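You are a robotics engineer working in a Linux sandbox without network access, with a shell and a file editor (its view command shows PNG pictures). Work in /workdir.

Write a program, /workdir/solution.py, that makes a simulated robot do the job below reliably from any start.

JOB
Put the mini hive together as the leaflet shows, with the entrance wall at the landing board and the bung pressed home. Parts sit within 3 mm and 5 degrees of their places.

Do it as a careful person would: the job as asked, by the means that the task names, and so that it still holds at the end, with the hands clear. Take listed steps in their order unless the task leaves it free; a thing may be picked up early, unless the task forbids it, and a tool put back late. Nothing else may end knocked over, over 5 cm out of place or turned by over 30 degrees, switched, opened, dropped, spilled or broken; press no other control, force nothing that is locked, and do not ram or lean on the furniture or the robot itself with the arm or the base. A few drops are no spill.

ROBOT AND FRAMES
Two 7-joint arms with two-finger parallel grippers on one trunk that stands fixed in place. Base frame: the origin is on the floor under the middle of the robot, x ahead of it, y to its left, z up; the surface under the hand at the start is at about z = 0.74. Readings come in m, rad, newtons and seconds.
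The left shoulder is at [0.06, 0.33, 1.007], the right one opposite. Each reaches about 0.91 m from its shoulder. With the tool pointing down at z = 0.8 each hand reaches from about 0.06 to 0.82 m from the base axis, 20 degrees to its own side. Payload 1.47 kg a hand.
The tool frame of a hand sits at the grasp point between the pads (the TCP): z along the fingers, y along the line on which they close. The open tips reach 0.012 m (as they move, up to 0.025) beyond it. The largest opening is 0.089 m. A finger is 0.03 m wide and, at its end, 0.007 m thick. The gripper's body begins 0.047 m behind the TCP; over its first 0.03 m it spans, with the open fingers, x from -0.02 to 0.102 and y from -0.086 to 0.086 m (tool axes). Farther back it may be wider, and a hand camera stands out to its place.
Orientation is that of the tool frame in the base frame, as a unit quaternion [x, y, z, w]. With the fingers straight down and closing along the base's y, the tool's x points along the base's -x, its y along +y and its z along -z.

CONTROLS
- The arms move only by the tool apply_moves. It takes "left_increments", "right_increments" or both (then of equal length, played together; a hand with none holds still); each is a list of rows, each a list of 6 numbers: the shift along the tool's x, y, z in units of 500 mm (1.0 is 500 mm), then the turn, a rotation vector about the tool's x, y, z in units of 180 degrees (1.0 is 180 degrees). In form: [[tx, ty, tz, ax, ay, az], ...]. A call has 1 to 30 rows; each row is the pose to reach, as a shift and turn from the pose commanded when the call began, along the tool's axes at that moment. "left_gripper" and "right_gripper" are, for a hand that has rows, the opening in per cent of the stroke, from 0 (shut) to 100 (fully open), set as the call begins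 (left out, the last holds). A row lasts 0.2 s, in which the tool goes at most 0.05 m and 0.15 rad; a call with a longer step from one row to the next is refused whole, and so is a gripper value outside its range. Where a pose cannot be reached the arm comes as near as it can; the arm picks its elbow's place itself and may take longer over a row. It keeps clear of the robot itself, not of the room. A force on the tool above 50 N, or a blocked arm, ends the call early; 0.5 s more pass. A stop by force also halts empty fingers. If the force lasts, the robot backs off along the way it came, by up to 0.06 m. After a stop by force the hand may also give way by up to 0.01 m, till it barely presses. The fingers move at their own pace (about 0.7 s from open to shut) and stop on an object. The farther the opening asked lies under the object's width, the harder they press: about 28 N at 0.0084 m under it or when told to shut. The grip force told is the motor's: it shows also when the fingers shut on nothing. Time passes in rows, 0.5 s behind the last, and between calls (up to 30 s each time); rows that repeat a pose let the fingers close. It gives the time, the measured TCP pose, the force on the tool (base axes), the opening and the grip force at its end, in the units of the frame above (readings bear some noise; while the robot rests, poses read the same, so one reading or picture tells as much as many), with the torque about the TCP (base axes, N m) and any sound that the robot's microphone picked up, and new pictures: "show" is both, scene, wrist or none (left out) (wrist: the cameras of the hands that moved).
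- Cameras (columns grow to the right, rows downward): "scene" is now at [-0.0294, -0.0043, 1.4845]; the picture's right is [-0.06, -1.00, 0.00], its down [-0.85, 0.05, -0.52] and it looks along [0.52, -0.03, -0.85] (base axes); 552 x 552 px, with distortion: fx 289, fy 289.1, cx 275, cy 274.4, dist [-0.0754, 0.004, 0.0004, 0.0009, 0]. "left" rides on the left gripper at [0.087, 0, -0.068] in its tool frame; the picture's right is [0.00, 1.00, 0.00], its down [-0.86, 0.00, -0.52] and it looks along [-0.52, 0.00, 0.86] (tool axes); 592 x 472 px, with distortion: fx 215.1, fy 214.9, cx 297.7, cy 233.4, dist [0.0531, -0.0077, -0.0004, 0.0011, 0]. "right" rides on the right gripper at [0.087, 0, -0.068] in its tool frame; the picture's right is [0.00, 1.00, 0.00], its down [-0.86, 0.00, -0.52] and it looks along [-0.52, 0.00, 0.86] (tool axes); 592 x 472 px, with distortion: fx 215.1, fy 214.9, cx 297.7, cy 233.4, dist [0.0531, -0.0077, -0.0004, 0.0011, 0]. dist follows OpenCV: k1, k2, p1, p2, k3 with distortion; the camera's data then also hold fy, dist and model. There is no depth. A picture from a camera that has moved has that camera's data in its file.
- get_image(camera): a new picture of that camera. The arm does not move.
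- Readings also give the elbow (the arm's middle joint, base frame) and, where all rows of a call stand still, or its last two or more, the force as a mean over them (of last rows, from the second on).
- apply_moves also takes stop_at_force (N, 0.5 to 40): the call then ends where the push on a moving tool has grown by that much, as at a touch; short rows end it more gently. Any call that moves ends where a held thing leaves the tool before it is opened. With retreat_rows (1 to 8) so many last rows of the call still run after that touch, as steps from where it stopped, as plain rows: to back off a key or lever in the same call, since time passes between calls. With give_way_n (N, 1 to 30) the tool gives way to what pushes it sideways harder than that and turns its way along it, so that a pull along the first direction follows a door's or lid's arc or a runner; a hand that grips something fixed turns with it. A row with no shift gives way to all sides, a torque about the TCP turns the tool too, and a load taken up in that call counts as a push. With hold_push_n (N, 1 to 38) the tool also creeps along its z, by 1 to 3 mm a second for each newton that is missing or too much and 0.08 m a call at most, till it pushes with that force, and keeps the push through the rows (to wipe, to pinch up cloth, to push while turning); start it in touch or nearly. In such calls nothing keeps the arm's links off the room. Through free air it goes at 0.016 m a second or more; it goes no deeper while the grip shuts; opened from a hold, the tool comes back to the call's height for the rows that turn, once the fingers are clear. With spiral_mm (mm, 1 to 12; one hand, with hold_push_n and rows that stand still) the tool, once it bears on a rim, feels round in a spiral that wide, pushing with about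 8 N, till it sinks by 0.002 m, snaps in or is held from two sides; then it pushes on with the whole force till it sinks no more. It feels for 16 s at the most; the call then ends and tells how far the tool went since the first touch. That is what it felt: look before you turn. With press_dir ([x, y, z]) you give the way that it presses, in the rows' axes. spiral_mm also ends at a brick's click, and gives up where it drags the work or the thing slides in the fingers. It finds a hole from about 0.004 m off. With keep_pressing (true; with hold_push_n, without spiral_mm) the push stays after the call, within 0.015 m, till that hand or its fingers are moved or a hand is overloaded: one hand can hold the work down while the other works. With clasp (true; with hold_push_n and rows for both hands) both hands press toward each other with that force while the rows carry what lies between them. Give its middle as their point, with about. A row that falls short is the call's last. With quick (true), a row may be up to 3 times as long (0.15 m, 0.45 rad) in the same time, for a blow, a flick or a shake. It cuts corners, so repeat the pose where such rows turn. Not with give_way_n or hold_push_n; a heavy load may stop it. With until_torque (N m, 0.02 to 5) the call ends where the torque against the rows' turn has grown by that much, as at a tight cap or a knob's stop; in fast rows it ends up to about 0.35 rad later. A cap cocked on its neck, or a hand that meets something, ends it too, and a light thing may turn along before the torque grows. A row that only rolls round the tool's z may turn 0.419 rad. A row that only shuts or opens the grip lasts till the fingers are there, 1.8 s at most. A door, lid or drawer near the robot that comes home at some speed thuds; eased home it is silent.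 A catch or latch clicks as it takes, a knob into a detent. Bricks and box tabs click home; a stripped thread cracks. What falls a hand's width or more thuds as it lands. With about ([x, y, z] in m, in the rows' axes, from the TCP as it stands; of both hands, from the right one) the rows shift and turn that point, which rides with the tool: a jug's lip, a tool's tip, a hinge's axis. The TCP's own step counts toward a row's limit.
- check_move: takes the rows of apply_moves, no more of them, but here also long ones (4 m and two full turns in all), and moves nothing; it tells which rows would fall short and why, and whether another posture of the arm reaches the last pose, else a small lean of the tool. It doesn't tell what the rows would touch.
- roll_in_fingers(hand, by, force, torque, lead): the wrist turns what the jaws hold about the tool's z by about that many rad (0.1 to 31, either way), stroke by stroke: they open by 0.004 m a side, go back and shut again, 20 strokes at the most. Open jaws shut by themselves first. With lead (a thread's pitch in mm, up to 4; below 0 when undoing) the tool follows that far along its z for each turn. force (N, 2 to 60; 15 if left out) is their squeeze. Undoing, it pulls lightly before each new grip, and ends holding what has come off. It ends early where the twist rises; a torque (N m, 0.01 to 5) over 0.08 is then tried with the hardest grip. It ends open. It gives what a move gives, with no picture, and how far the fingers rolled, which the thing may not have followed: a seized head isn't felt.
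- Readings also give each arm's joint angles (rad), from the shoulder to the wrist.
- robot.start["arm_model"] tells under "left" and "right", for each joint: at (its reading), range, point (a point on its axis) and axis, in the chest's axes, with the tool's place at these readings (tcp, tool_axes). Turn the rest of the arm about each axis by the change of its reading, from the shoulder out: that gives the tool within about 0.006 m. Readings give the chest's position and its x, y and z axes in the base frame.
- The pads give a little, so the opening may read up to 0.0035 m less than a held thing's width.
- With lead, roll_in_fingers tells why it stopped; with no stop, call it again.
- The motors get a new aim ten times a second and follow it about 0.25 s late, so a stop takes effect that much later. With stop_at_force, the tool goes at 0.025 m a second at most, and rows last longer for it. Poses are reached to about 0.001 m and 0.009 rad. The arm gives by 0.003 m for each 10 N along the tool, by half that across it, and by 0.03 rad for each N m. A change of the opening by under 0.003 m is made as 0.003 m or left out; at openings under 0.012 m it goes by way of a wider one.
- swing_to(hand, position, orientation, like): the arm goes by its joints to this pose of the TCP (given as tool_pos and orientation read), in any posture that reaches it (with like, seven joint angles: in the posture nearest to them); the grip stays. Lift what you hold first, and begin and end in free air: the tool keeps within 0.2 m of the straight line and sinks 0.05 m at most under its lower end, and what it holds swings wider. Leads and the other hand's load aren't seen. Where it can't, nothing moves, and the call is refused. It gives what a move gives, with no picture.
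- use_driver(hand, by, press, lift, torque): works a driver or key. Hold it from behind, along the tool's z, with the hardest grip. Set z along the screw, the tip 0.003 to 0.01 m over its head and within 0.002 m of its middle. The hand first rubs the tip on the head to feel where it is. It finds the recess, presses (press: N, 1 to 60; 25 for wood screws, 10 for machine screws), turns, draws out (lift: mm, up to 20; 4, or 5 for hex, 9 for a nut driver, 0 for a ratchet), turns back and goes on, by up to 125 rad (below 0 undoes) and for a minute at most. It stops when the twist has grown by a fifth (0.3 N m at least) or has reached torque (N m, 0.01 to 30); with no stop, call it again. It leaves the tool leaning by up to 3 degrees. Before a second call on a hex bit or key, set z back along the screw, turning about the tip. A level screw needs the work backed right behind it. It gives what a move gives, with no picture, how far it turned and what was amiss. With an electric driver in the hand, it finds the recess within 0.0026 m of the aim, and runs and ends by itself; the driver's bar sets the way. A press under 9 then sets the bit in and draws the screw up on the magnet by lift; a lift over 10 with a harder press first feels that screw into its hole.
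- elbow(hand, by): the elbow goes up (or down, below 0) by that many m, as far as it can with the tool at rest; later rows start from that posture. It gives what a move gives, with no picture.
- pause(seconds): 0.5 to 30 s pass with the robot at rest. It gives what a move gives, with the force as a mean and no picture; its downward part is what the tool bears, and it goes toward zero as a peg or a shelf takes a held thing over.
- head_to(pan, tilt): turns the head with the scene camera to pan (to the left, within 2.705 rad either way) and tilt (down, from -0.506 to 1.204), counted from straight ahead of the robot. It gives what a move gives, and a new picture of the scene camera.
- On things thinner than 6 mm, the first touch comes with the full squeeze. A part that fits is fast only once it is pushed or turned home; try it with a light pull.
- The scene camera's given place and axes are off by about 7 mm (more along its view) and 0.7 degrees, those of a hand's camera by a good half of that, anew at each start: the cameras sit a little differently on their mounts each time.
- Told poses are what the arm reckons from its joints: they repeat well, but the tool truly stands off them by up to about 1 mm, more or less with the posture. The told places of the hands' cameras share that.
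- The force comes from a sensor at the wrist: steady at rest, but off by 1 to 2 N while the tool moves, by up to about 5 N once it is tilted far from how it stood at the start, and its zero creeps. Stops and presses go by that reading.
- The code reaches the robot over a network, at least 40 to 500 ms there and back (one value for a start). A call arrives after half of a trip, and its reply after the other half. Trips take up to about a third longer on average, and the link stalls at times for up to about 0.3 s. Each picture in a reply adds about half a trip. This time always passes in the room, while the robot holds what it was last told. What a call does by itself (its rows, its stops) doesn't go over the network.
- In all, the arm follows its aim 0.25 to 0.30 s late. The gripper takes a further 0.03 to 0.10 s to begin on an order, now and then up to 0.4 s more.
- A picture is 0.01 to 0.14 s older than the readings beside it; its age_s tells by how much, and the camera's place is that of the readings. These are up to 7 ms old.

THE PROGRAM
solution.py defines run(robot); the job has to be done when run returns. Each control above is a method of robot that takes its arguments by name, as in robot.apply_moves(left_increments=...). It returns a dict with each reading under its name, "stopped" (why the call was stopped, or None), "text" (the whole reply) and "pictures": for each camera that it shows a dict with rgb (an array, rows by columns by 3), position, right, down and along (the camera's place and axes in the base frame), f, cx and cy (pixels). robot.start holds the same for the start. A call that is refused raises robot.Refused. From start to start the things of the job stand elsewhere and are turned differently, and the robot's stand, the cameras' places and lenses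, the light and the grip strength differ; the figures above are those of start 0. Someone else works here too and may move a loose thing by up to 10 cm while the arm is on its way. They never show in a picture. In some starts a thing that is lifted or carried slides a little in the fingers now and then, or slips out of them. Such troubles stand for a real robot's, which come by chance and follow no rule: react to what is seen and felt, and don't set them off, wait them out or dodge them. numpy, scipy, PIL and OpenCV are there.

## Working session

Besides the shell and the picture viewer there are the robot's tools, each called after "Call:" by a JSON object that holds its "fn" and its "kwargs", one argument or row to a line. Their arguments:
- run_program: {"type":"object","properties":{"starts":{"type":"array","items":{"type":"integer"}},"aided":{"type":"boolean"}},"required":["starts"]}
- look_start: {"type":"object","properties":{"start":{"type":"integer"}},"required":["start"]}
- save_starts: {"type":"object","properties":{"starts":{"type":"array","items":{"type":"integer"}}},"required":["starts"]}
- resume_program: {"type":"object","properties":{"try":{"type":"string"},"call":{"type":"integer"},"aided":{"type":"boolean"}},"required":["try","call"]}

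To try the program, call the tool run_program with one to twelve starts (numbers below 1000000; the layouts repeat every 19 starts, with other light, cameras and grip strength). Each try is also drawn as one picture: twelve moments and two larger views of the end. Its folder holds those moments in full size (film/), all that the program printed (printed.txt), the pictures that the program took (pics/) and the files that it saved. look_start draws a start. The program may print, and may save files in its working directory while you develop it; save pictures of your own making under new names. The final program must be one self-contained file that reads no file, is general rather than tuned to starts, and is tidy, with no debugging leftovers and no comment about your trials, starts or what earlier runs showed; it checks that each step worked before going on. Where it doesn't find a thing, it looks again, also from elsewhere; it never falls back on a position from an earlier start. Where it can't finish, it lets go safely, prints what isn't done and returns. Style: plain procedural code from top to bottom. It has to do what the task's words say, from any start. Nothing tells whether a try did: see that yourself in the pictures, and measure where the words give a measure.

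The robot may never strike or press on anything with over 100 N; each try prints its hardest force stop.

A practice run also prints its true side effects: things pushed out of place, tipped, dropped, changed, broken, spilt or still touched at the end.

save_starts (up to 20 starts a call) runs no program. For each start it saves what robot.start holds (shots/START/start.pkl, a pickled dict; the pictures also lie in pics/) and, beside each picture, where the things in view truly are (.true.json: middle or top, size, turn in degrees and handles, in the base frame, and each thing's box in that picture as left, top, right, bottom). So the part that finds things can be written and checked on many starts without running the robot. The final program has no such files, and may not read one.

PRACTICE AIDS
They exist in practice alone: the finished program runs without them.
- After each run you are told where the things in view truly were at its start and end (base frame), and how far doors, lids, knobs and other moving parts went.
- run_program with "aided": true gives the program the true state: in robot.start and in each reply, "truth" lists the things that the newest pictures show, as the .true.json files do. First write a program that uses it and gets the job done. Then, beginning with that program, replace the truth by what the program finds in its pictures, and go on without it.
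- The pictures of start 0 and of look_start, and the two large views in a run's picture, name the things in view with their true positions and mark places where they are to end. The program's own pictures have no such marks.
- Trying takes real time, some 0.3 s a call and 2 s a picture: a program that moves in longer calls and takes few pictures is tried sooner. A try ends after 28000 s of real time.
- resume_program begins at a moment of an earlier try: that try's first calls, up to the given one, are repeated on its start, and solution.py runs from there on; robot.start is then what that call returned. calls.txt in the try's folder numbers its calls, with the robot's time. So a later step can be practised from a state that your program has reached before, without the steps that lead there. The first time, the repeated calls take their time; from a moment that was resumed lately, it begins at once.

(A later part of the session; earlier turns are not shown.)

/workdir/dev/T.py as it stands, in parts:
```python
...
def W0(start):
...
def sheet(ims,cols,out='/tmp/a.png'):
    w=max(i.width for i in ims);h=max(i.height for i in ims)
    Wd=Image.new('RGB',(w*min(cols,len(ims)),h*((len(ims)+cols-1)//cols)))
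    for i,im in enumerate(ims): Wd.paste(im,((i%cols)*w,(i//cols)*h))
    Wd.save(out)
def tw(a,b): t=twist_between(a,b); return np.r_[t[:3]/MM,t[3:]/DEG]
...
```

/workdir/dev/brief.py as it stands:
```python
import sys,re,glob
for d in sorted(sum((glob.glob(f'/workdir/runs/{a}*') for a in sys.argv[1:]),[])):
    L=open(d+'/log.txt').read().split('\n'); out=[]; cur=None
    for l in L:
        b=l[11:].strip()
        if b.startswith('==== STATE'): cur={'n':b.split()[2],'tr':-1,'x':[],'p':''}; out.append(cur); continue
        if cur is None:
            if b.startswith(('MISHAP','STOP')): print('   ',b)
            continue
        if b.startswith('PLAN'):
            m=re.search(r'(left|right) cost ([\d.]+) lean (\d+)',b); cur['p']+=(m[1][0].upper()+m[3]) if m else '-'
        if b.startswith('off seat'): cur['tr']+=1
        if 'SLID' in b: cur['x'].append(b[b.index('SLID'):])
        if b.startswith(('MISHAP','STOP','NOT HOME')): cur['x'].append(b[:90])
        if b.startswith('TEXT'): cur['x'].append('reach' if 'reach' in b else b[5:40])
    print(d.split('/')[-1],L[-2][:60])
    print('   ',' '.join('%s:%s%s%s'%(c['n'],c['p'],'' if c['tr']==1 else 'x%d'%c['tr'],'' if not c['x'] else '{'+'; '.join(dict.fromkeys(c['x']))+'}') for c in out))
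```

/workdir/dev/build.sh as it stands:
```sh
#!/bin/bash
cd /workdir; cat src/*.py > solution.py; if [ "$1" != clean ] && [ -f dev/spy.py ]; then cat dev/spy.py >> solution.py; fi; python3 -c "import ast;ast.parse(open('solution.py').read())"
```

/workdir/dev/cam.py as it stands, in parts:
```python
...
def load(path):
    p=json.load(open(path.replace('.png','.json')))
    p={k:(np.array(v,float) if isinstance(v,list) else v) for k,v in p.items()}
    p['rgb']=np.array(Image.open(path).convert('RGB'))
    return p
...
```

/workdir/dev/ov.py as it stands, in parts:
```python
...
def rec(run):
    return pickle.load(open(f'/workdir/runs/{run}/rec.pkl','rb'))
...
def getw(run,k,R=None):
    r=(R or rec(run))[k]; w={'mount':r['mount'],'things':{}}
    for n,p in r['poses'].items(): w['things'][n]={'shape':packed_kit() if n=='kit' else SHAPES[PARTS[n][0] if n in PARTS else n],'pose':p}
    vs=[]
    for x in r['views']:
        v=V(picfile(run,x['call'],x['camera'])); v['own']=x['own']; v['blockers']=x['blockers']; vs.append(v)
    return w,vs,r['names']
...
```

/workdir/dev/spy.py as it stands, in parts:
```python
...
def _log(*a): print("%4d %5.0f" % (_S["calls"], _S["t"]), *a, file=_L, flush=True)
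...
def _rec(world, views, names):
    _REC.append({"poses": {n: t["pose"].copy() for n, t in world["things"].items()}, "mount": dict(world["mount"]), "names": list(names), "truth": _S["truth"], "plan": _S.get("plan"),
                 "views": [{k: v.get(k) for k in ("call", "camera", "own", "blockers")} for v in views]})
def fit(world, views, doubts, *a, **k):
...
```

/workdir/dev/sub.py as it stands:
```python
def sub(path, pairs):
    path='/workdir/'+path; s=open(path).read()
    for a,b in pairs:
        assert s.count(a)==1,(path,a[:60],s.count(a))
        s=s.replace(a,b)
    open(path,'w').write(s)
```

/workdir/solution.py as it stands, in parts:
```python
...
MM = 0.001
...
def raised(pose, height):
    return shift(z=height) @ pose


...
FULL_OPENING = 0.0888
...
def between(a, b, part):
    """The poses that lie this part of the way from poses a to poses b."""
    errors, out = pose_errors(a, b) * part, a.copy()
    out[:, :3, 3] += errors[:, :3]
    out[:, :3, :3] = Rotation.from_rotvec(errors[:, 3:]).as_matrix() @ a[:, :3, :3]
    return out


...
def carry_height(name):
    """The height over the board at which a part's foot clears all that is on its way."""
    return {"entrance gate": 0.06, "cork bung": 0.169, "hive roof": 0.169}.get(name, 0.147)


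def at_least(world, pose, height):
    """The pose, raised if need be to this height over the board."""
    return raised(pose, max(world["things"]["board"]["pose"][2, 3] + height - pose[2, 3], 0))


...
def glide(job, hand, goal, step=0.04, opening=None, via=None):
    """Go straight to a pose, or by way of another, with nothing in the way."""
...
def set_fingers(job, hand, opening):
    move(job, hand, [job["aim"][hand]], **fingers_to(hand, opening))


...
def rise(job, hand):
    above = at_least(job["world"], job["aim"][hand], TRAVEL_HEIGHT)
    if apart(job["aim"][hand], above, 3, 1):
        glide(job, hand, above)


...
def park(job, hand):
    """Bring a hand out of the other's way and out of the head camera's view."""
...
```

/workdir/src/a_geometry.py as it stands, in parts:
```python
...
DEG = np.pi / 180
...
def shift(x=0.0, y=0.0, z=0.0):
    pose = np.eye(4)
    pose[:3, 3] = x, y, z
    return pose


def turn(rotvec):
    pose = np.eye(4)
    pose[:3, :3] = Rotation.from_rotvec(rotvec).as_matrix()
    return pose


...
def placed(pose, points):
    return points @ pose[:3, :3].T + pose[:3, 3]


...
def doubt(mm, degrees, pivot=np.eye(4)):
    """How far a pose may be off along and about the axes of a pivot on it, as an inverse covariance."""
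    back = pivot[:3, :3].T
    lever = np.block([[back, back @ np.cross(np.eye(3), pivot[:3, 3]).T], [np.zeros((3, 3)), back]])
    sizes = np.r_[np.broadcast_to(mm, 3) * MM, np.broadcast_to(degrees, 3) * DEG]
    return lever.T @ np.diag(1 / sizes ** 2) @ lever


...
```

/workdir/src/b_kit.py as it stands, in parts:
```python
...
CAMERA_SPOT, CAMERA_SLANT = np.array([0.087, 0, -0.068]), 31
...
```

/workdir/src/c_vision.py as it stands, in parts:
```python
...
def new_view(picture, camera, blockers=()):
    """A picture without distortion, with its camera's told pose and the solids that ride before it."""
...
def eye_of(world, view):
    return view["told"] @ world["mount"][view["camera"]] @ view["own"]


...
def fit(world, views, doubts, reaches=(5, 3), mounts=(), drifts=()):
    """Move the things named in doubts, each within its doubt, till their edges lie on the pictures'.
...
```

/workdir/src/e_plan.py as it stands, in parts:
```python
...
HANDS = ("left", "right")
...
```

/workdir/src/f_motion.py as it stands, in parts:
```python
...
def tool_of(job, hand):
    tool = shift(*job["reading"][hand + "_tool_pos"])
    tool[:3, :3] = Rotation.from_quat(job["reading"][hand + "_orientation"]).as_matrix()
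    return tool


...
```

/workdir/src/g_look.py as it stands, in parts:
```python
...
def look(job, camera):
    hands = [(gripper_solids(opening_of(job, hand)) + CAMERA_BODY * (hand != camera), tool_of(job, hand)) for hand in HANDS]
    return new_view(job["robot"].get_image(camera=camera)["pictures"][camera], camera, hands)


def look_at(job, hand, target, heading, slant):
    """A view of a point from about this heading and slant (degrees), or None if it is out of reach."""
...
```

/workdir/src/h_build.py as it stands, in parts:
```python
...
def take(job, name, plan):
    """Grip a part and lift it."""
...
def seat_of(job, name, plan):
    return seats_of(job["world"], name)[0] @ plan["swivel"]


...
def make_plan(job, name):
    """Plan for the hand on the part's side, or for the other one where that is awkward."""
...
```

```bash
cd /workdir/dev; cat > o1.py <<'EOF'
from T import *
nominal = shift(*CAMERA_SPOT) @ turn(-Y * CAMERA_SLANT * DEG) @ turn(Z * 90 * DEG)
out=[]
for s in sorted(glob.glob('/workdir/shots/*/start.pkl'),key=lambda f:int(f.split('/')[-2])):
    st=pickle.load(open(s,'rb')); row=[]
    for h in HANDS:
        v=new_view(st['pictures'][h],h); t=tool_of({'reading':st},h)
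        row+=list(tw(t,v['told']@np.linalg.inv(nominal)))
    out.append(row); print(s.split('/')[-2],np.array(row))
print(np.mean(out,0),np.std(out,0))
EOF
python3 o1.py; grep -n "off seat\|SLID\|MISHAP" /workdir/runs/015_start1/log.txt | head -20; cat /workdir/runs/015_start7/log.txt | sed -n '/STATE 2/,$p' | head -80
```

```text
0 [-0.12  0.33  0.32 -0.   -0.18  0.1  -0.47  0.94 -0.62 -0.   -0.14  0.04]
1 [-0.01 -0.51  0.83  0.05 -0.18  0.01  0.26  0.51 -0.23  0.11 -0.17  0.05]
2 [ 0.   -0.5   1.02  0.01 -0.14 -0.03  0.32  0.53 -0.53  0.07 -0.15  0.07]
3 [-0.1  -0.09  0.74  0.09 -0.05 -0.04 -0.16  0.28 -0.3   0.01 -0.13  0.05]
4 [-0.35 -0.81  1.01 -0.09 -0.13  0.01  0.74  0.06 -0.61 -0.04 -0.14 -0.01]
5 [-0.38 -0.74  0.83 -0.04 -0.24  0.02  0.5  -0.04 -0.58 -0.07 -0.25 -0.01]
6 [-1.1  -0.38  0.67  0.02 -0.08 -0.03 -0.63 -0.71 -0.37  0.06 -0.11  0.07]
7 [-0.49 -0.63  0.56 -0.03 -0.16 -0.02  0.43 -0.32 -0.42  0.02 -0.14  0.  ]
8 [-0.64 -0.67  0.99  0.02 -0.09  0.09  0.01 -0.74 -0.51  0.05 -0.07  0.06]
9 [-0.62 -0.68  0.72  0.06 -0.18  0.06  0.18 -0.75 -0.38  0.02 -0.18  0.06]
10 [-0.04  0.47  0.82 -0.09 -0.12  0.11 -0.94  0.41 -0.31  0.03 -0.09  0.02]
11 [-0.45  0.4   0.78  0.02 -0.1  -0.01 -1.71  0.33 -0.44 -0.11 -0.09  0.02]
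12 [-1.35 -0.12  0.41 -0.05 -0.13  0.1  -0.84 -0.94 -0.68 -0.08 -0.12  0.01]
13 [-0.83  0.76  0.61  0.06 -0.19  0.03 -1.3   0.26 -0.68 -0.02 -0.14  0.02]
14 [ 0.31  0.72  0.98 -0.05 -0.08  0.08 -0.99  0.34 -0.34 -0.03 -0.16  0.  ]
15 [-0.28  0.59  0.64  0.14 -0.23  0.03 -1.4   0.18 -0.46  0.16 -0.17  0.02]
16 [-0.12 -0.73  0.54  0.12 -0.1  -0.06  0.63  0.37 -0.72  0.09 -0.03 -0.1 ]
17 [-0.63 -0.7   0.63  0.01 -0.11  0.06  0.25 -0.27 -0.27 -0.02 -0.04 -0.03]
18 [-0.05  0.39  1.34  0.14 -0.04  0.08 -1.3  -0.63 -0.38  0.2  -0.03  0.05]
[-0.38 -0.15  0.76  0.02 -0.13  0.03 -0.34 -0.01 -0.46  0.02 -0.12  0.02] [0.4  0.55 0.24 0.07 0.06 0.05 0.76 0.52 0.15 0.08 0.05 0.04]
72:  32    61    off seat [-0.9 0.7 126.3 | -0.10 0.03 0.03] 
79:  36    64    off seat [-0.4 -0.9 107.7 | -0.31 -0.15 0.00] SLID [0.3 -1.1 -3.2 | -0.14 -0.29 -0.00]
100:  66   107 MISHAP the plain long wall sits askew in the fingers
110:  86   161 MISHAP the plain long wall is out of reach
  86   139 ==== STATE 2 first short wall
  87   140 PLAN first short wall left cost 15.6 lean 51 x [0.6 0.  0.8] tcp [-19.   0. 108.]
  88   146 PLAN first short wall right cost 4.0 lean 24 x [0.9 0.  0.4] tcp [-10.   0. 100.]
  89   151    swing right
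  91   153    fit#80 first short wall q0.99 n49 [-1.1 1.0 -0.2 | -0.00 -0.01 0.01]
  93   155    fit#81 first short wall q0.99 n74 [-0.0 -0.1 -0.6 | 0.00 -0.01 -0.05]
  95   158    lower free left -0.1 step 5 F [-0.2, 0.0, -0.2] M [-0.01, -0.04, -0.01]
  96   159    fingers 0.0 -> 9.9 F [0.2, -0.2, -0.4]
 101   173    fingers 0.0 -> 0.0 F [-0.5, 0.5, 0.4]
 101   173 WATCH left watching [-260.1 234.2 300.0 | -11.50 164.42 -20.91] [ 0.7 -0.2 -0.1  2.3  0.   0.7 -2.3]
 103   173    fit#82 hive floor q0.84 n182 [0.4 0.5 0.7 | -0.02 -0.00 -0.06]
 103   173    fit#83 hive floor q0.85 n323 [-0.0 -0.0 -0.0 | 0.00 -0.00 0.00]
 103   173    own [1.0 0.6 -0.3 | -0.01 -0.03 0.00]
 103   173    search#84 first short wall q0.82 n132 [ 589.9 -291.9  897.8] yaw -0.2 tilt 0.7 0.6s
 103   173    fit#85 first short wall q0.81 n131 [-0.1 0.3 0.3 | 0.04 -0.06 -0.09]
 103   173    off seat [-0.3 0.1 124.7 | 0.14 -0.33 -0.27] 
 105   176    lower free left -0.5 step 5 F [-0.1, 0.3, -0.9] M [-0.04, -0.03, -0.02]
 107   176    fit#86 hive floor q0.84 n195 [0.0 -0.3 0.0 | -0.03 -0.02 -0.01]
 107   176    fit#87 hive floor q0.85 n319 [-0.0 -0.0 -0.0 | 0.00 -0.00 0.00]
 107   176    own [0.8 0.5 -0.3 | -0.01 -0.05 -0.01]
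 107   176    search#88 first short wall q0.82 n137 [ 589.4 -292.4  884.2] yaw -0.0 tilt 0.6 0.4s
 107   176    fit#89 first short wall q0.80 n136 [0.2 -0.0 0.4 | 0.04 -0.10 -0.10]
 107   176    off seat [-0.4 0.0 110.5 | 0.03 -0.22 -0.19] 
 110   181    lower free left 0.1 step 1 F [0.1, 0.0, -0.6] M [0.0, 0.01, 0.0]
 111   187    lower free left 0.2 step 4 F [0.0, -0.1, -0.9] M [0.01, -0.02, 0.0]
 112   190    lower TOUCH left 3.5 step 1 F [0.1, 0.2, 0.3] M [-0.03, -0.11, -0.02]
 113   191    fingers 14.5 -> 13.9 F [0.0, 0.3, 0.0]
 117   194    fit#90 hive floor q0.82 n341 [-0.2 0.1 -0.1 | -0.01 -0.01 -0.03]
 117   194    fit#91 hive floor q0.84 n301 [0.0 -0.0 -0.0 | 0.00 0.00 0.00]
 117   194    own [0.9 0.4 -0.3 | -0.02 -0.05 0.00]
 117   194    fit#92 first short wall q0.85 n99 [0.1 0.1 -0.0 | -0.00 0.21 0.15]
 117   194 HOME first short wall [0.1 0.1 -0.0 | -0.00 0.21 0.15]
 117   194 ==== STATE 3 second short wall
 120   203    fingers 0.0 -> 0.0 F [0.1, -0.4, -0.8]
 120   203 WATCH right watching [-215.5 -275.0 300.0 | -26.06 134.04 41.78] [ 0.3 -0.5 -0.8  2.3  0.6  1.1  2. ]
 120   203 PLAN second short wall left cost 0.9 lean 12 x [1.  0.  0.2] tcp [-5.  0. 99.]
 123   211    fit#93 second short wall q0.99 n48 [-0.0 -0.8 -0.1 | 0.00 -0.00 -0.06]
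 125   213    fit#94 second short wall q0.98 n69 [-0.4 -0.3 -0.2 | 0.00 -0.00 0.09]
 127   217    lower free left -0.1 step 5 F [0.0, 0.5, 0.8] M [-0.07, 0.02, -0.01]
 128   218    fingers 0.0 -> 9.9 F [-0.2, 0.5, 0.8]
 131   222    STOP apply_moves stopped in row 4 (left hand): the held thing left the tool; the commanded pose is now the measured one
 131   222    TEXT heard: thud
 131   222 MISHAP the left hand did not get where it should: stopped in row 4 (left hand): the held thing left the tool; the commanded pose is now the measured one
 132   223    fingers 14.5 -> 14.9 F [-0.3, 0.5, 0.8]
 136   227    fit#95 hive floor q0.81 n211 [1.0 -1.2 0.4 | 0.00 -0.01 0.05]
 136   227    fit#96 hive floor q0.82 n328 [-0.0 0.0 -0.0 | 0.00 -0.00 -0.00]
 136   227    own [-0.4 1.0 0.2 | -0.11 -0.08 -0.08]
 136   227    fit#97 second short wall q0.37 n65 [-0.2 0.0 0.2 | -0.08 0.02 -0.00]
 139   238    swing left
 140   238    search#98 second short wall q0.45 n252 [ 575.8 -101.6  773. ] yaw -0.5 tilt 0.5 0.9s
 140   238 NOT HOME second short wall [19.2 321.2 -22.3 | 0.11 0.01 -0.05]
 145   252    swing left
 147   258    swing left
 148   258    search#99 second short wall q0.50 n234 [608.4 130.1 752.3] yaw -0.2 tilt 3.1 1.1s
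 154   276    swing right
 156   282    swing right
 157   282    search#100 second short wall q0.66 n221 [ 654.  -703.9  750.2] yaw -2.4 tilt 0.5 2.0s
 160   290    fingers 0.0 -> 0.0 F [-0.6, 0.3, 0.5]
 160   290 WATCH left watching [-260.1 234.2 300.0 | -11.50 164.42 -20.91] [ 0.3 -0.3  0.4  2.3  0.2  0.7 -2.5]
 160   290 PLAN second short wall right None
 161   293 PLAN second short wall left None
 163   298 PLAN second short wall right None
 163   298 MISHAP the second short wall is out of reach
 164   300 real 368 s, cpu 33 s
```

```bash
cd /workdir/dev; cat > o2.py <<'EOF'
from ov import *
res=[]
for d in sorted(glob.glob('/workdir/runs/01[45]_*'))[:14]:
    run=d.split('/')[-1]; R=rec(run); s=int(run.split('start')[1])
    k=[i for i,r in enumerate(R) if r['names']==['kit'] and len(r['views'])>4][0]
    row=[]
    for mode in (0,1):
        w,vs,_=getw(run,k,R); w['mount']=dict(w['mount'])
        for v in vs:
            if mode:
                eye=eye_of(w,v); v['told'][:3,3]=placed(v['blockers'][HANDS.index(v['camera'])][1],CAMERA_SPOT)
                v['own']=np.linalg.inv(v['told']@w['mount'][v['camera']])@eye
        fit(w,vs,{'kit':doubt(10,1.5)},(3,3,3),HANDS,[(v,doubt(0.5,0.07)) for v in vs])
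        own=np.array([tw(np.eye(4),v['own']) for v in vs]); t=W0(s)['things']['board']['pose']
        row+=[np.sqrt((own[:,:3]**2).mean()),np.sqrt((own[:,3:]**2).mean()),*tw(t,w['things']['kit']['pose'])[:3]]
    print(run,np.array(row)); res.append(row)
print(np.sqrt((np.array(res)**2).mean(0)))
EOF
time python3 o2.py
```

```text
014_start0 [ 0.19  0.02 -0.54  0.68  0.18  0.12  0.02 -0.03 -0.01  0.22]
014_start10 [ 0.22  0.03  0.01  0.72  0.1   0.1   0.02 -0.04  0.13  0.37]
014_start14 [ 0.26  0.03  0.29  1.23 -0.16  0.25  0.03 -0.04  0.7  -0.16]
014_start2 [ 0.27  0.03 -0.85  0.21 -0.01  0.27  0.03 -0.13  0.11  0.09]
014_start5 [ 0.24  0.03 -0.01  0.56  0.1   0.22  0.02  0.51  1.12  0.08]
014_start8 [ 0.29  0.06 -0.27 -1.16  0.44  0.25  0.06 -0.12 -0.62  0.68]
015_start1 [ 0.22  0.02 -0.12  0.29  0.91  0.15  0.02  0.72  0.32  0.64]
015_start11 [ 0.18  0.02  0.08  1.34 -0.74  0.24  0.03 -0.23  0.81 -0.02]
015_start12 [ 0.32  0.03  0.09  0.09 -0.81  0.33  0.03 -0.35  0.45 -0.55]
015_start13 [0.17 0.02 0.77 0.6  0.14 0.19 0.02 0.57 0.08 0.07]
015_start16 [ 0.25  0.02 -1.23 -0.84  0.38  0.26  0.02 -0.22 -0.53 -0.02]
015_start18 [ 0.2   0.02  0.25  0.35 -0.94  0.3   0.02 -0.68  0.18 -0.27]
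015_start19 [ 0.26  0.03  0.49  0.75 -1.16  0.45  0.03  0.13  1.02 -1.47]
015_start3 [ 0.19  0.03 -0.52  0.73  0.55  0.13  0.03  0.01  0.64  0.66]
[0.24 0.03 0.53 0.77 0.6  0.25 0.03 0.36 0.59 0.54]
real	0m40.953s
user	0m55.291s
sys	0m0.409s
```

```bash
cd /workdir/dev; python3 sub.py 2>/dev/null; cat sub.py; ls /workdir/runs/015_start7/pics | tail -30 | grep png; ls /workdir/runs/015_start3/pics | tail -30 | grep png; python3 - <<'EOF'
from ov import *
fs=sorted(glob.glob('/workdir/runs/015_start7/pics/*.png'))[-6:-3]+sorted(glob.glob('/workdir/runs/015_start3/pics/*.png'))[-6:-3]
print(fs)
sheet([Image.open(f).rotate(180) for f in fs],3)
EOF
```

```text
def sub(path, pairs):
    path='/workdir/'+path; s=open(path).read()
    for a,b in pairs:
        assert s.count(a)==1,(path,a[:60],s.count(a))
        s=s.replace(a,b)
    open(path,'w').write(s)
131_left.png
141_right.png
142_left.png
149_left.png
152_left.png
163_left.png
164_right.png
166_left.png
169_left.png
173_left.png
176_left.png
178_left.png
184_right.png
186_right.png
188_right.png
183_left.png
184_right.png
187_left.png
188_right.png
206_left.png
207_right.png
210_left.png
212_left.png
223_left.png
224_right.png
228_left.png
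230_left.png
236_right.png
238_right.png
240_right.png
['/workdir/runs/015_start7/pics/173_left.png', '/workdir/runs/015_start7/pics/176_left.png', '/workdir/runs/015_start7/pics/178_left.png', '/workdir/runs/015_start3/pics/224_right.png', '/workdir/runs/015_start3/pics/228_left.png', '/workdir/runs/015_start3/pics/230_left.png']
```

View /tmp/a.png

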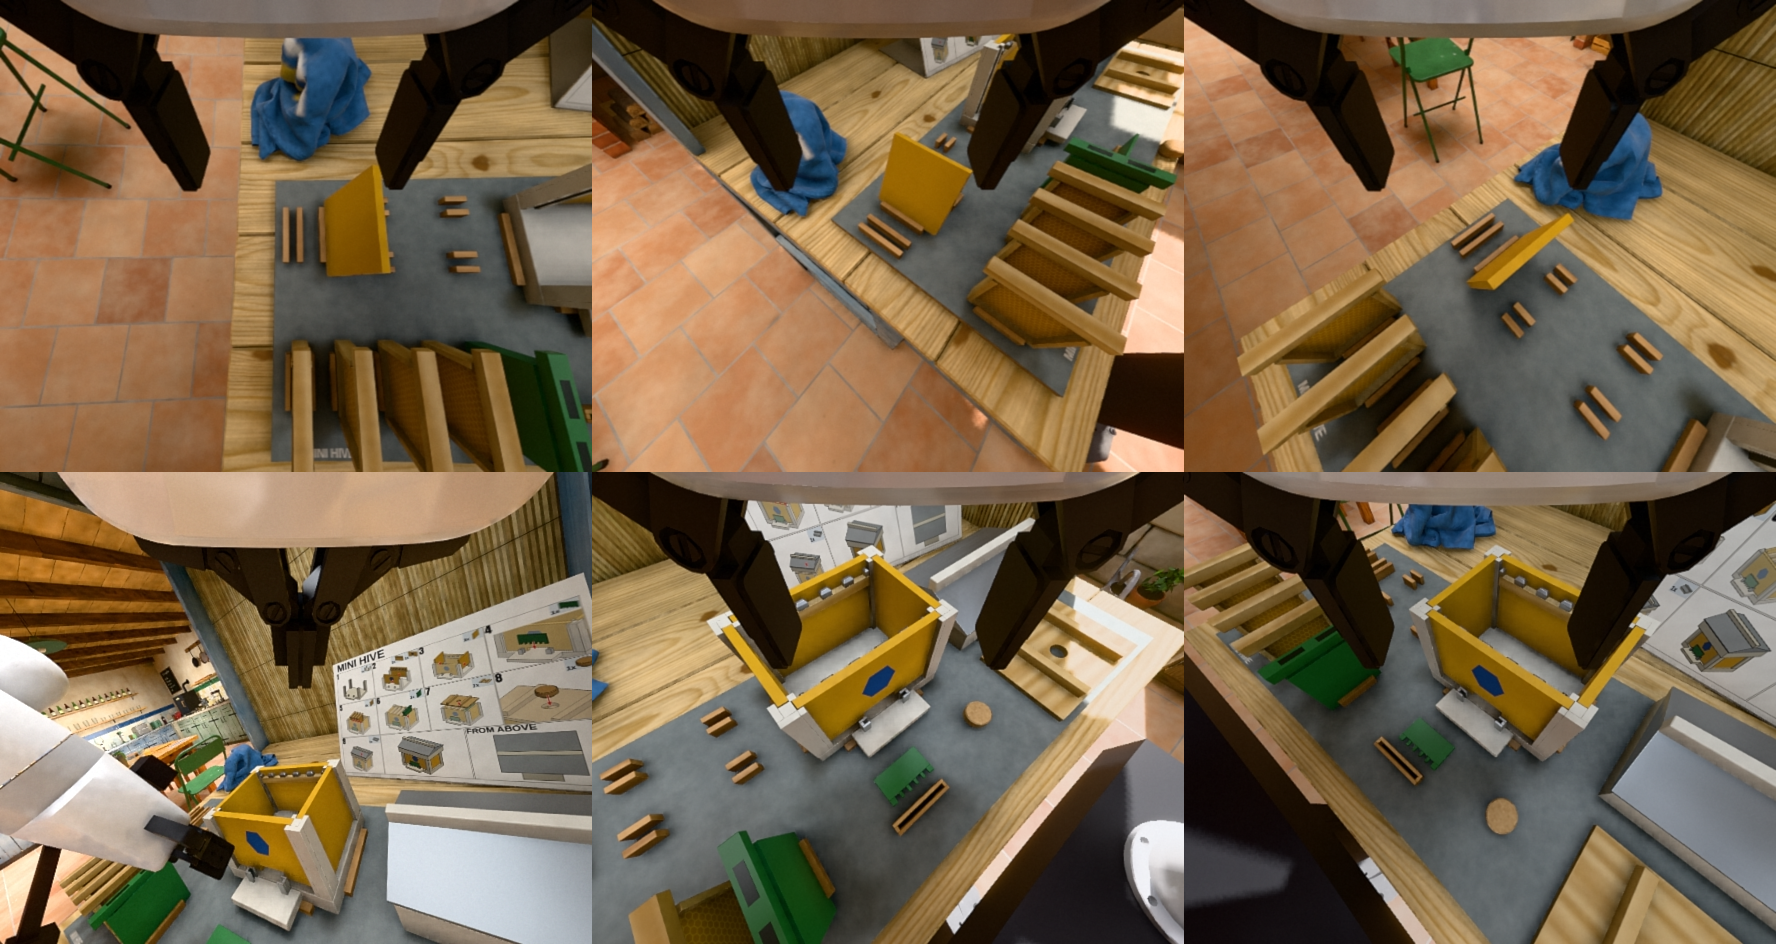

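```bash
cd /workdir; for s in 3 7 9 12; do echo "== $s"; n=$(grep -n "left the tool" runs/015_start$s/log.txt | head -1 | cut -d: -f1); sed -n "$((n-3)),$((n+1))p" runs/015_start$s/log.txt | cut -c1-150; c=$(sed -n "${n}p" runs/015_start$s/log.txt | awk '{print $1}'); sed -n "$((c-4)),$((c))p" runs/015_start$s/calls.txt; grep "search.*roof" runs/015_start$s/log.txt | head -3; done; python3 dev/brief.py 014 015 | grep -o "[0-9]*:[LR0-9-]*\(x[0-9]*\)\?{SLID[^}]*}" | head -50
```

```text
== 3
 182   274    fit#116 entrance gate q0.95 n62 [0.7 -0.4 0.6 | -0.00 0.00 0.22]
 184   277    lower free left 0.3 step 5 F [-0.1, 0.2, 0.4] M [-0.02, 0.0, 0.0]
 185   279    fingers 0.0 -> 70.0 F [0.1, 0.1, 0.4]
 188   283    STOP apply_moves stopped in row 4 (left hand): the held thing left the tool; the commanded pose is now the measured one
 188   283 MISHAP the left hand did not get where it should: stopped in row 4 (left hand): the held thing left the tool; the commanded pose is now the
184 277.4 s apply_moves
185 279.3 s apply_moves
186 280.8 s apply_moves
187 281.9 s apply_moves
188 283.3 s apply_moves
  20    36    search#11 hive roof q0.83 n368 [ 510.  -489.7  750.7] yaw 0.3 tilt 0.4 4.9s
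== 7
 125   213    fit#94 second short wall q0.98 n69 [-0.4 -0.3 -0.2 | 0.00 -0.00 0.09]
 127   217    lower free left -0.1 step 5 F [0.0, 0.5, 0.8] M [-0.07, 0.02, -0.01]
 128   218    fingers 0.0 -> 9.9 F [-0.2, 0.5, 0.8]
 131   222    STOP apply_moves stopped in row 4 (left hand): the held thing left the tool; the commanded pose is now the measured one
 131   222    TEXT heard: thud
127 216.7 s apply_moves
128 217.7 s apply_moves
129 219.2 s apply_moves
130 220.8 s apply_moves
131 222.2 s apply_moves
  18    33    search#10 hive roof q0.79 n463 [ 609.2 -490.6  750.6] yaw -0.1 tilt 0.6 6.7s
== 9
 425   673    fit#220 hive roof q0.87 n303 [-0.3 0.3 0.1 | -0.05 0.22 0.01]
 427   677    lower free left -0.5 step 5 F [-0.5, 0.0, 0.3] M [0.01, -0.08, 0.0]
 428   678    fingers 0.0 -> 16.0 F [1.0, -0.3, 0.1]
 430   681    STOP apply_moves stopped in row 5 (right hand): the held thing left the tool; the commanded pose is now the measured one
 430   681    TEXT heard: thud
426 674.4 s apply_moves
427 677.0 s apply_moves
428 678.1 s apply_moves
429 679.6 s apply_moves
430 681.4 s apply_moves
  20    37    search#11 hive roof q0.78 n399 [ 559.8 -490.7  750.4] yaw -0.2 tilt 0.5 4.2s
 439   698    search#224 hive roof q0.43 n1005 [ 555.8 -184.2  878. ] yaw -0.2 tilt 0.3 1.5s
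 448   721    search#225 hive roof q0.95 n698 [ 559.4 -491.5  750.5] yaw -0.3 tilt 0.4 1.4s
== 12
 417   716    fit#219 hive roof q0.86 n304 [-0.0 -0.2 0.3 | -0.02 0.25 0.00]
 419   720    lower free left -0.1 step 5 F [0.0, 0.7, -0.3] M [-0.11, 0.0, -0.01]
 420   722    fingers 0.0 -> 16.1 F [0.0, 0.7, 0.1]
 422   725    STOP apply_moves stopped in row 5 (right hand): the held thing left the tool; the commanded pose is now the measured one
 422   725    TEXT heard: thud
418 717.6 s apply_moves
419 720.3 s apply_moves
420 721.8 s apply_moves
421 723.2 s apply_moves
422 725.2 s apply_moves
  18    36    search#10 hive roof q0.79 n452 [ 559.5 -490.3  749.4] yaw -0.1 tilt 0.4 7.9s
 431   744    search#223 hive roof q0.44 n1056 [ 555.6 -197.3  878.1] yaw -0.5 tilt 0.3 1.1s
 440   768    search#224 hive roof q0.88 n716 [ 560.5 -491.   750.1] yaw -0.1 tilt 0.5 1.6s
5:L0{SLID [-0.4 -1.3 1.4 | -0.46 0.41 0.01]}
2:L34{SLID [1.6 -1.2 -4.6 | -0.10 0.64 -0.02]}
10:R0{SLID [2.0 0.4 -0.2 | -0.73 0.32 -0.25]}
0:L0{SLID [0.3 -1.1 -3.2 | -0.14 -0.29 -0.00]}
2:L34{SLID [-2.3 0.6 0.9 | 0.05 0.23 -0.09]}
5:L12{SLID [-1.1 0.2 -1.2 | 0.24 1.54 0.10]}
8:L34{SLID [0.3 0.2 1.7 | 0.27 -0.18 0.08]}
3:L0{SLID [0.8 0.8 -12.8 | 0.05 0.12 0.07]}
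8:L0{SLID [0.9 0.5 -6.8 | -0.07 0.10 -0.12]}
10:R12{SLID [-0.9 -1.3 -6.2 | 1.60 -0.28 -0.08]}
0:L0{SLID [0.5 -1.3 -5.7 | -0.26 -0.26 0.30]}
2:L34x3{SLID [2.0 -0.6 -4.5 | -0.14 0.23 0.05]}
0:L24{SLID [5.8 -1.0 -15.1 | -0.25 0.09 0.23]}
3:L12{SLID [0.6 -1.9 0.1 | 0.05 0.11 -0.14]}
2:L43R24{SLID [1.9 -0.9 -2.6 | 0.07 -0.47 -0.02]}
```

```bash
cd /workdir; cat shots/0/pics/000_scene.true.json | python3 -c "
import json,sys
for t in json.load(sys.stdin)['things'][:40]:
    if t['name'] in ('short wall','entrance gate','mini hive work board','frame feeder','hive floor'): print(t)
"
```

```text
{'name': 'short wall', 'centre': [0.51, 0.363, 0.802], 'size': [0.01, 0.111, 0.105], 'yaw': -90.0, 'tilt': 0, 'foot_top_z': [0.75, 0.855], 'box': [130, 221, 151, 272]}
{'name': 'short wall', 'centre': [0.51, 0.311, 0.802], 'size': [0.01, 0.111, 0.105], 'yaw': -90.0, 'tilt': 0, 'foot_top_z': [0.75, 0.855], 'box': [149, 220, 169, 271]}
{'name': 'frame feeder', 'centre': [0.325, 0.131, 0.797], 'size': [0.022, 0.112, 0.094], 'yaw': -90.0, 'tilt': 0, 'foot_top_z': [0.75, 0.844], 'box': [211, 271, 225, 321]}
{'name': 'entrance gate', 'centre': [0.295, -0.01, 0.77], 'size': [0.07, 0.004, 0.04], 'yaw': -90.0, 'tilt': 0, 'foot_top_z': [0.75, 0.79], 'box': [258, 306, 285, 314]}
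{'name': 'hive floor', 'centre': [0.471, -0.05, 0.813], 'size': [0.208, 0.186, 0.127], 'yaw': -90.0, 'tilt': 0, 'foot_top_z': [0.75, 0.877], 'box': [243, 206, 323, 285]}
{'name': 'mini hive work board', 'centre': [0.42, -0.05, 0.753], 'size': [0.88, 0.36, 0.026], 'yaw': -90.0, 'tilt': 0, 'foot_top_z': [0.74, 0.766], 'box': [124, 226, 445, 342]}
```

```bash
cd /workdir/dev; python3 - <<'EOF'
from sub import sub
sub('src/g_look.py',[('''    return new_view(job["robot"].get_image(camera=camera)["pictures"][camera], camera, hands)
''','''    view = new_view(job["robot"].get_image(camera=camera)["pictures"][camera], camera, hands)
    if camera in HANDS:
        # Counted from the tool's reading, what is seen lies where the tool will find it.
        view["told"][:3, 3] = placed(tool_of(job, camera), CAMERA_SPOT)
    return view
''')])
sub('dev/spy.py',[('for k in ("call", "camera", "own", "blockers")','for k in ("call", "camera", "own", "blockers", "told")')])
sub('dev/ov.py',[("v['own']=x['own'];","v['told']=x.get('told',v['told']); v['own']=x['own'];")])
EOF
cat > drops.py <<'EOF'

def install(job, name):
    rng = _S.setdefault("rng", np.random.default_rng(int(abs(job["robot"].start["left_tool_pos"][0]) * 1e4)))
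    world = job["world"]
    if name in ("cork bung",): return
    try:
        plan = make_plan(job, name); hand = plan["hand"]
        take(job, name, plan)
        here = job["aim"][hand]; to = at_least(world, seat_of(job, name, plan), carry_height(name)) @ plan["tool"]
        if rng.random() < 0.6:
            down = rng.uniform(0.2, 0.4) * carry_height(name); glide(job, hand, raised(here, -down)); how = "lift %.0f" % ((carry_height(name) - down) / MM)
        else:
            d = rng.uniform(0.02, 0.1); glide(job, hand, between(here[None], to[None], min(1, d / np.linalg.norm((to - here)[:3, 3])))[0]); how = "traverse %.0f" % (d / MM)
        set_fingers(job, hand, plan["width"] + 0.002)
        job["robot"].pause(seconds=1.5)
        set_fingers(job, hand, FULL_OPENING); rise(job, hand)
        spot = plan["origin"]
        views = [v for v in (look_at(job, hand, spot[:3, 3], heading, slant) for heading, slant in ((0, 12), (-50, 28), (50, 28))) if v]
        _rec(world, views, [name])
        _log("DROP#%d" % (len(_REC) - 1), name, how)
        if name != "crown board": world["things"].pop(name)
    except _M as e:
        _log("SKIP", name, e)
        for h in HANDS:
            if job["post"][h] == "working": set_fingers(job, h, FULL_OPENING); rise(job, h)
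        if name != "crown board": world["things"].pop(name)
def view_hive(*a): return []
def watch(job, hand): park(job, hand)
EOF
./build.sh; cat drops.py >> ../solution.py; grep -n "done" ../src/*.py | head
```

```text
../src/h_build.py:72:    for member in ["hive floor"] + job["done"]:
../src/z_run.py:7:           "post": dict.fromkeys(HANDS), "done": [], "snapped": False}
../src/z_run.py:13:            job["done"].append(name)
../src/z_run.py:16:        print(f"Stopped: {trouble}. Not put in: {', '.join(name for name in PARTS if name not in job['done'])}.")
```

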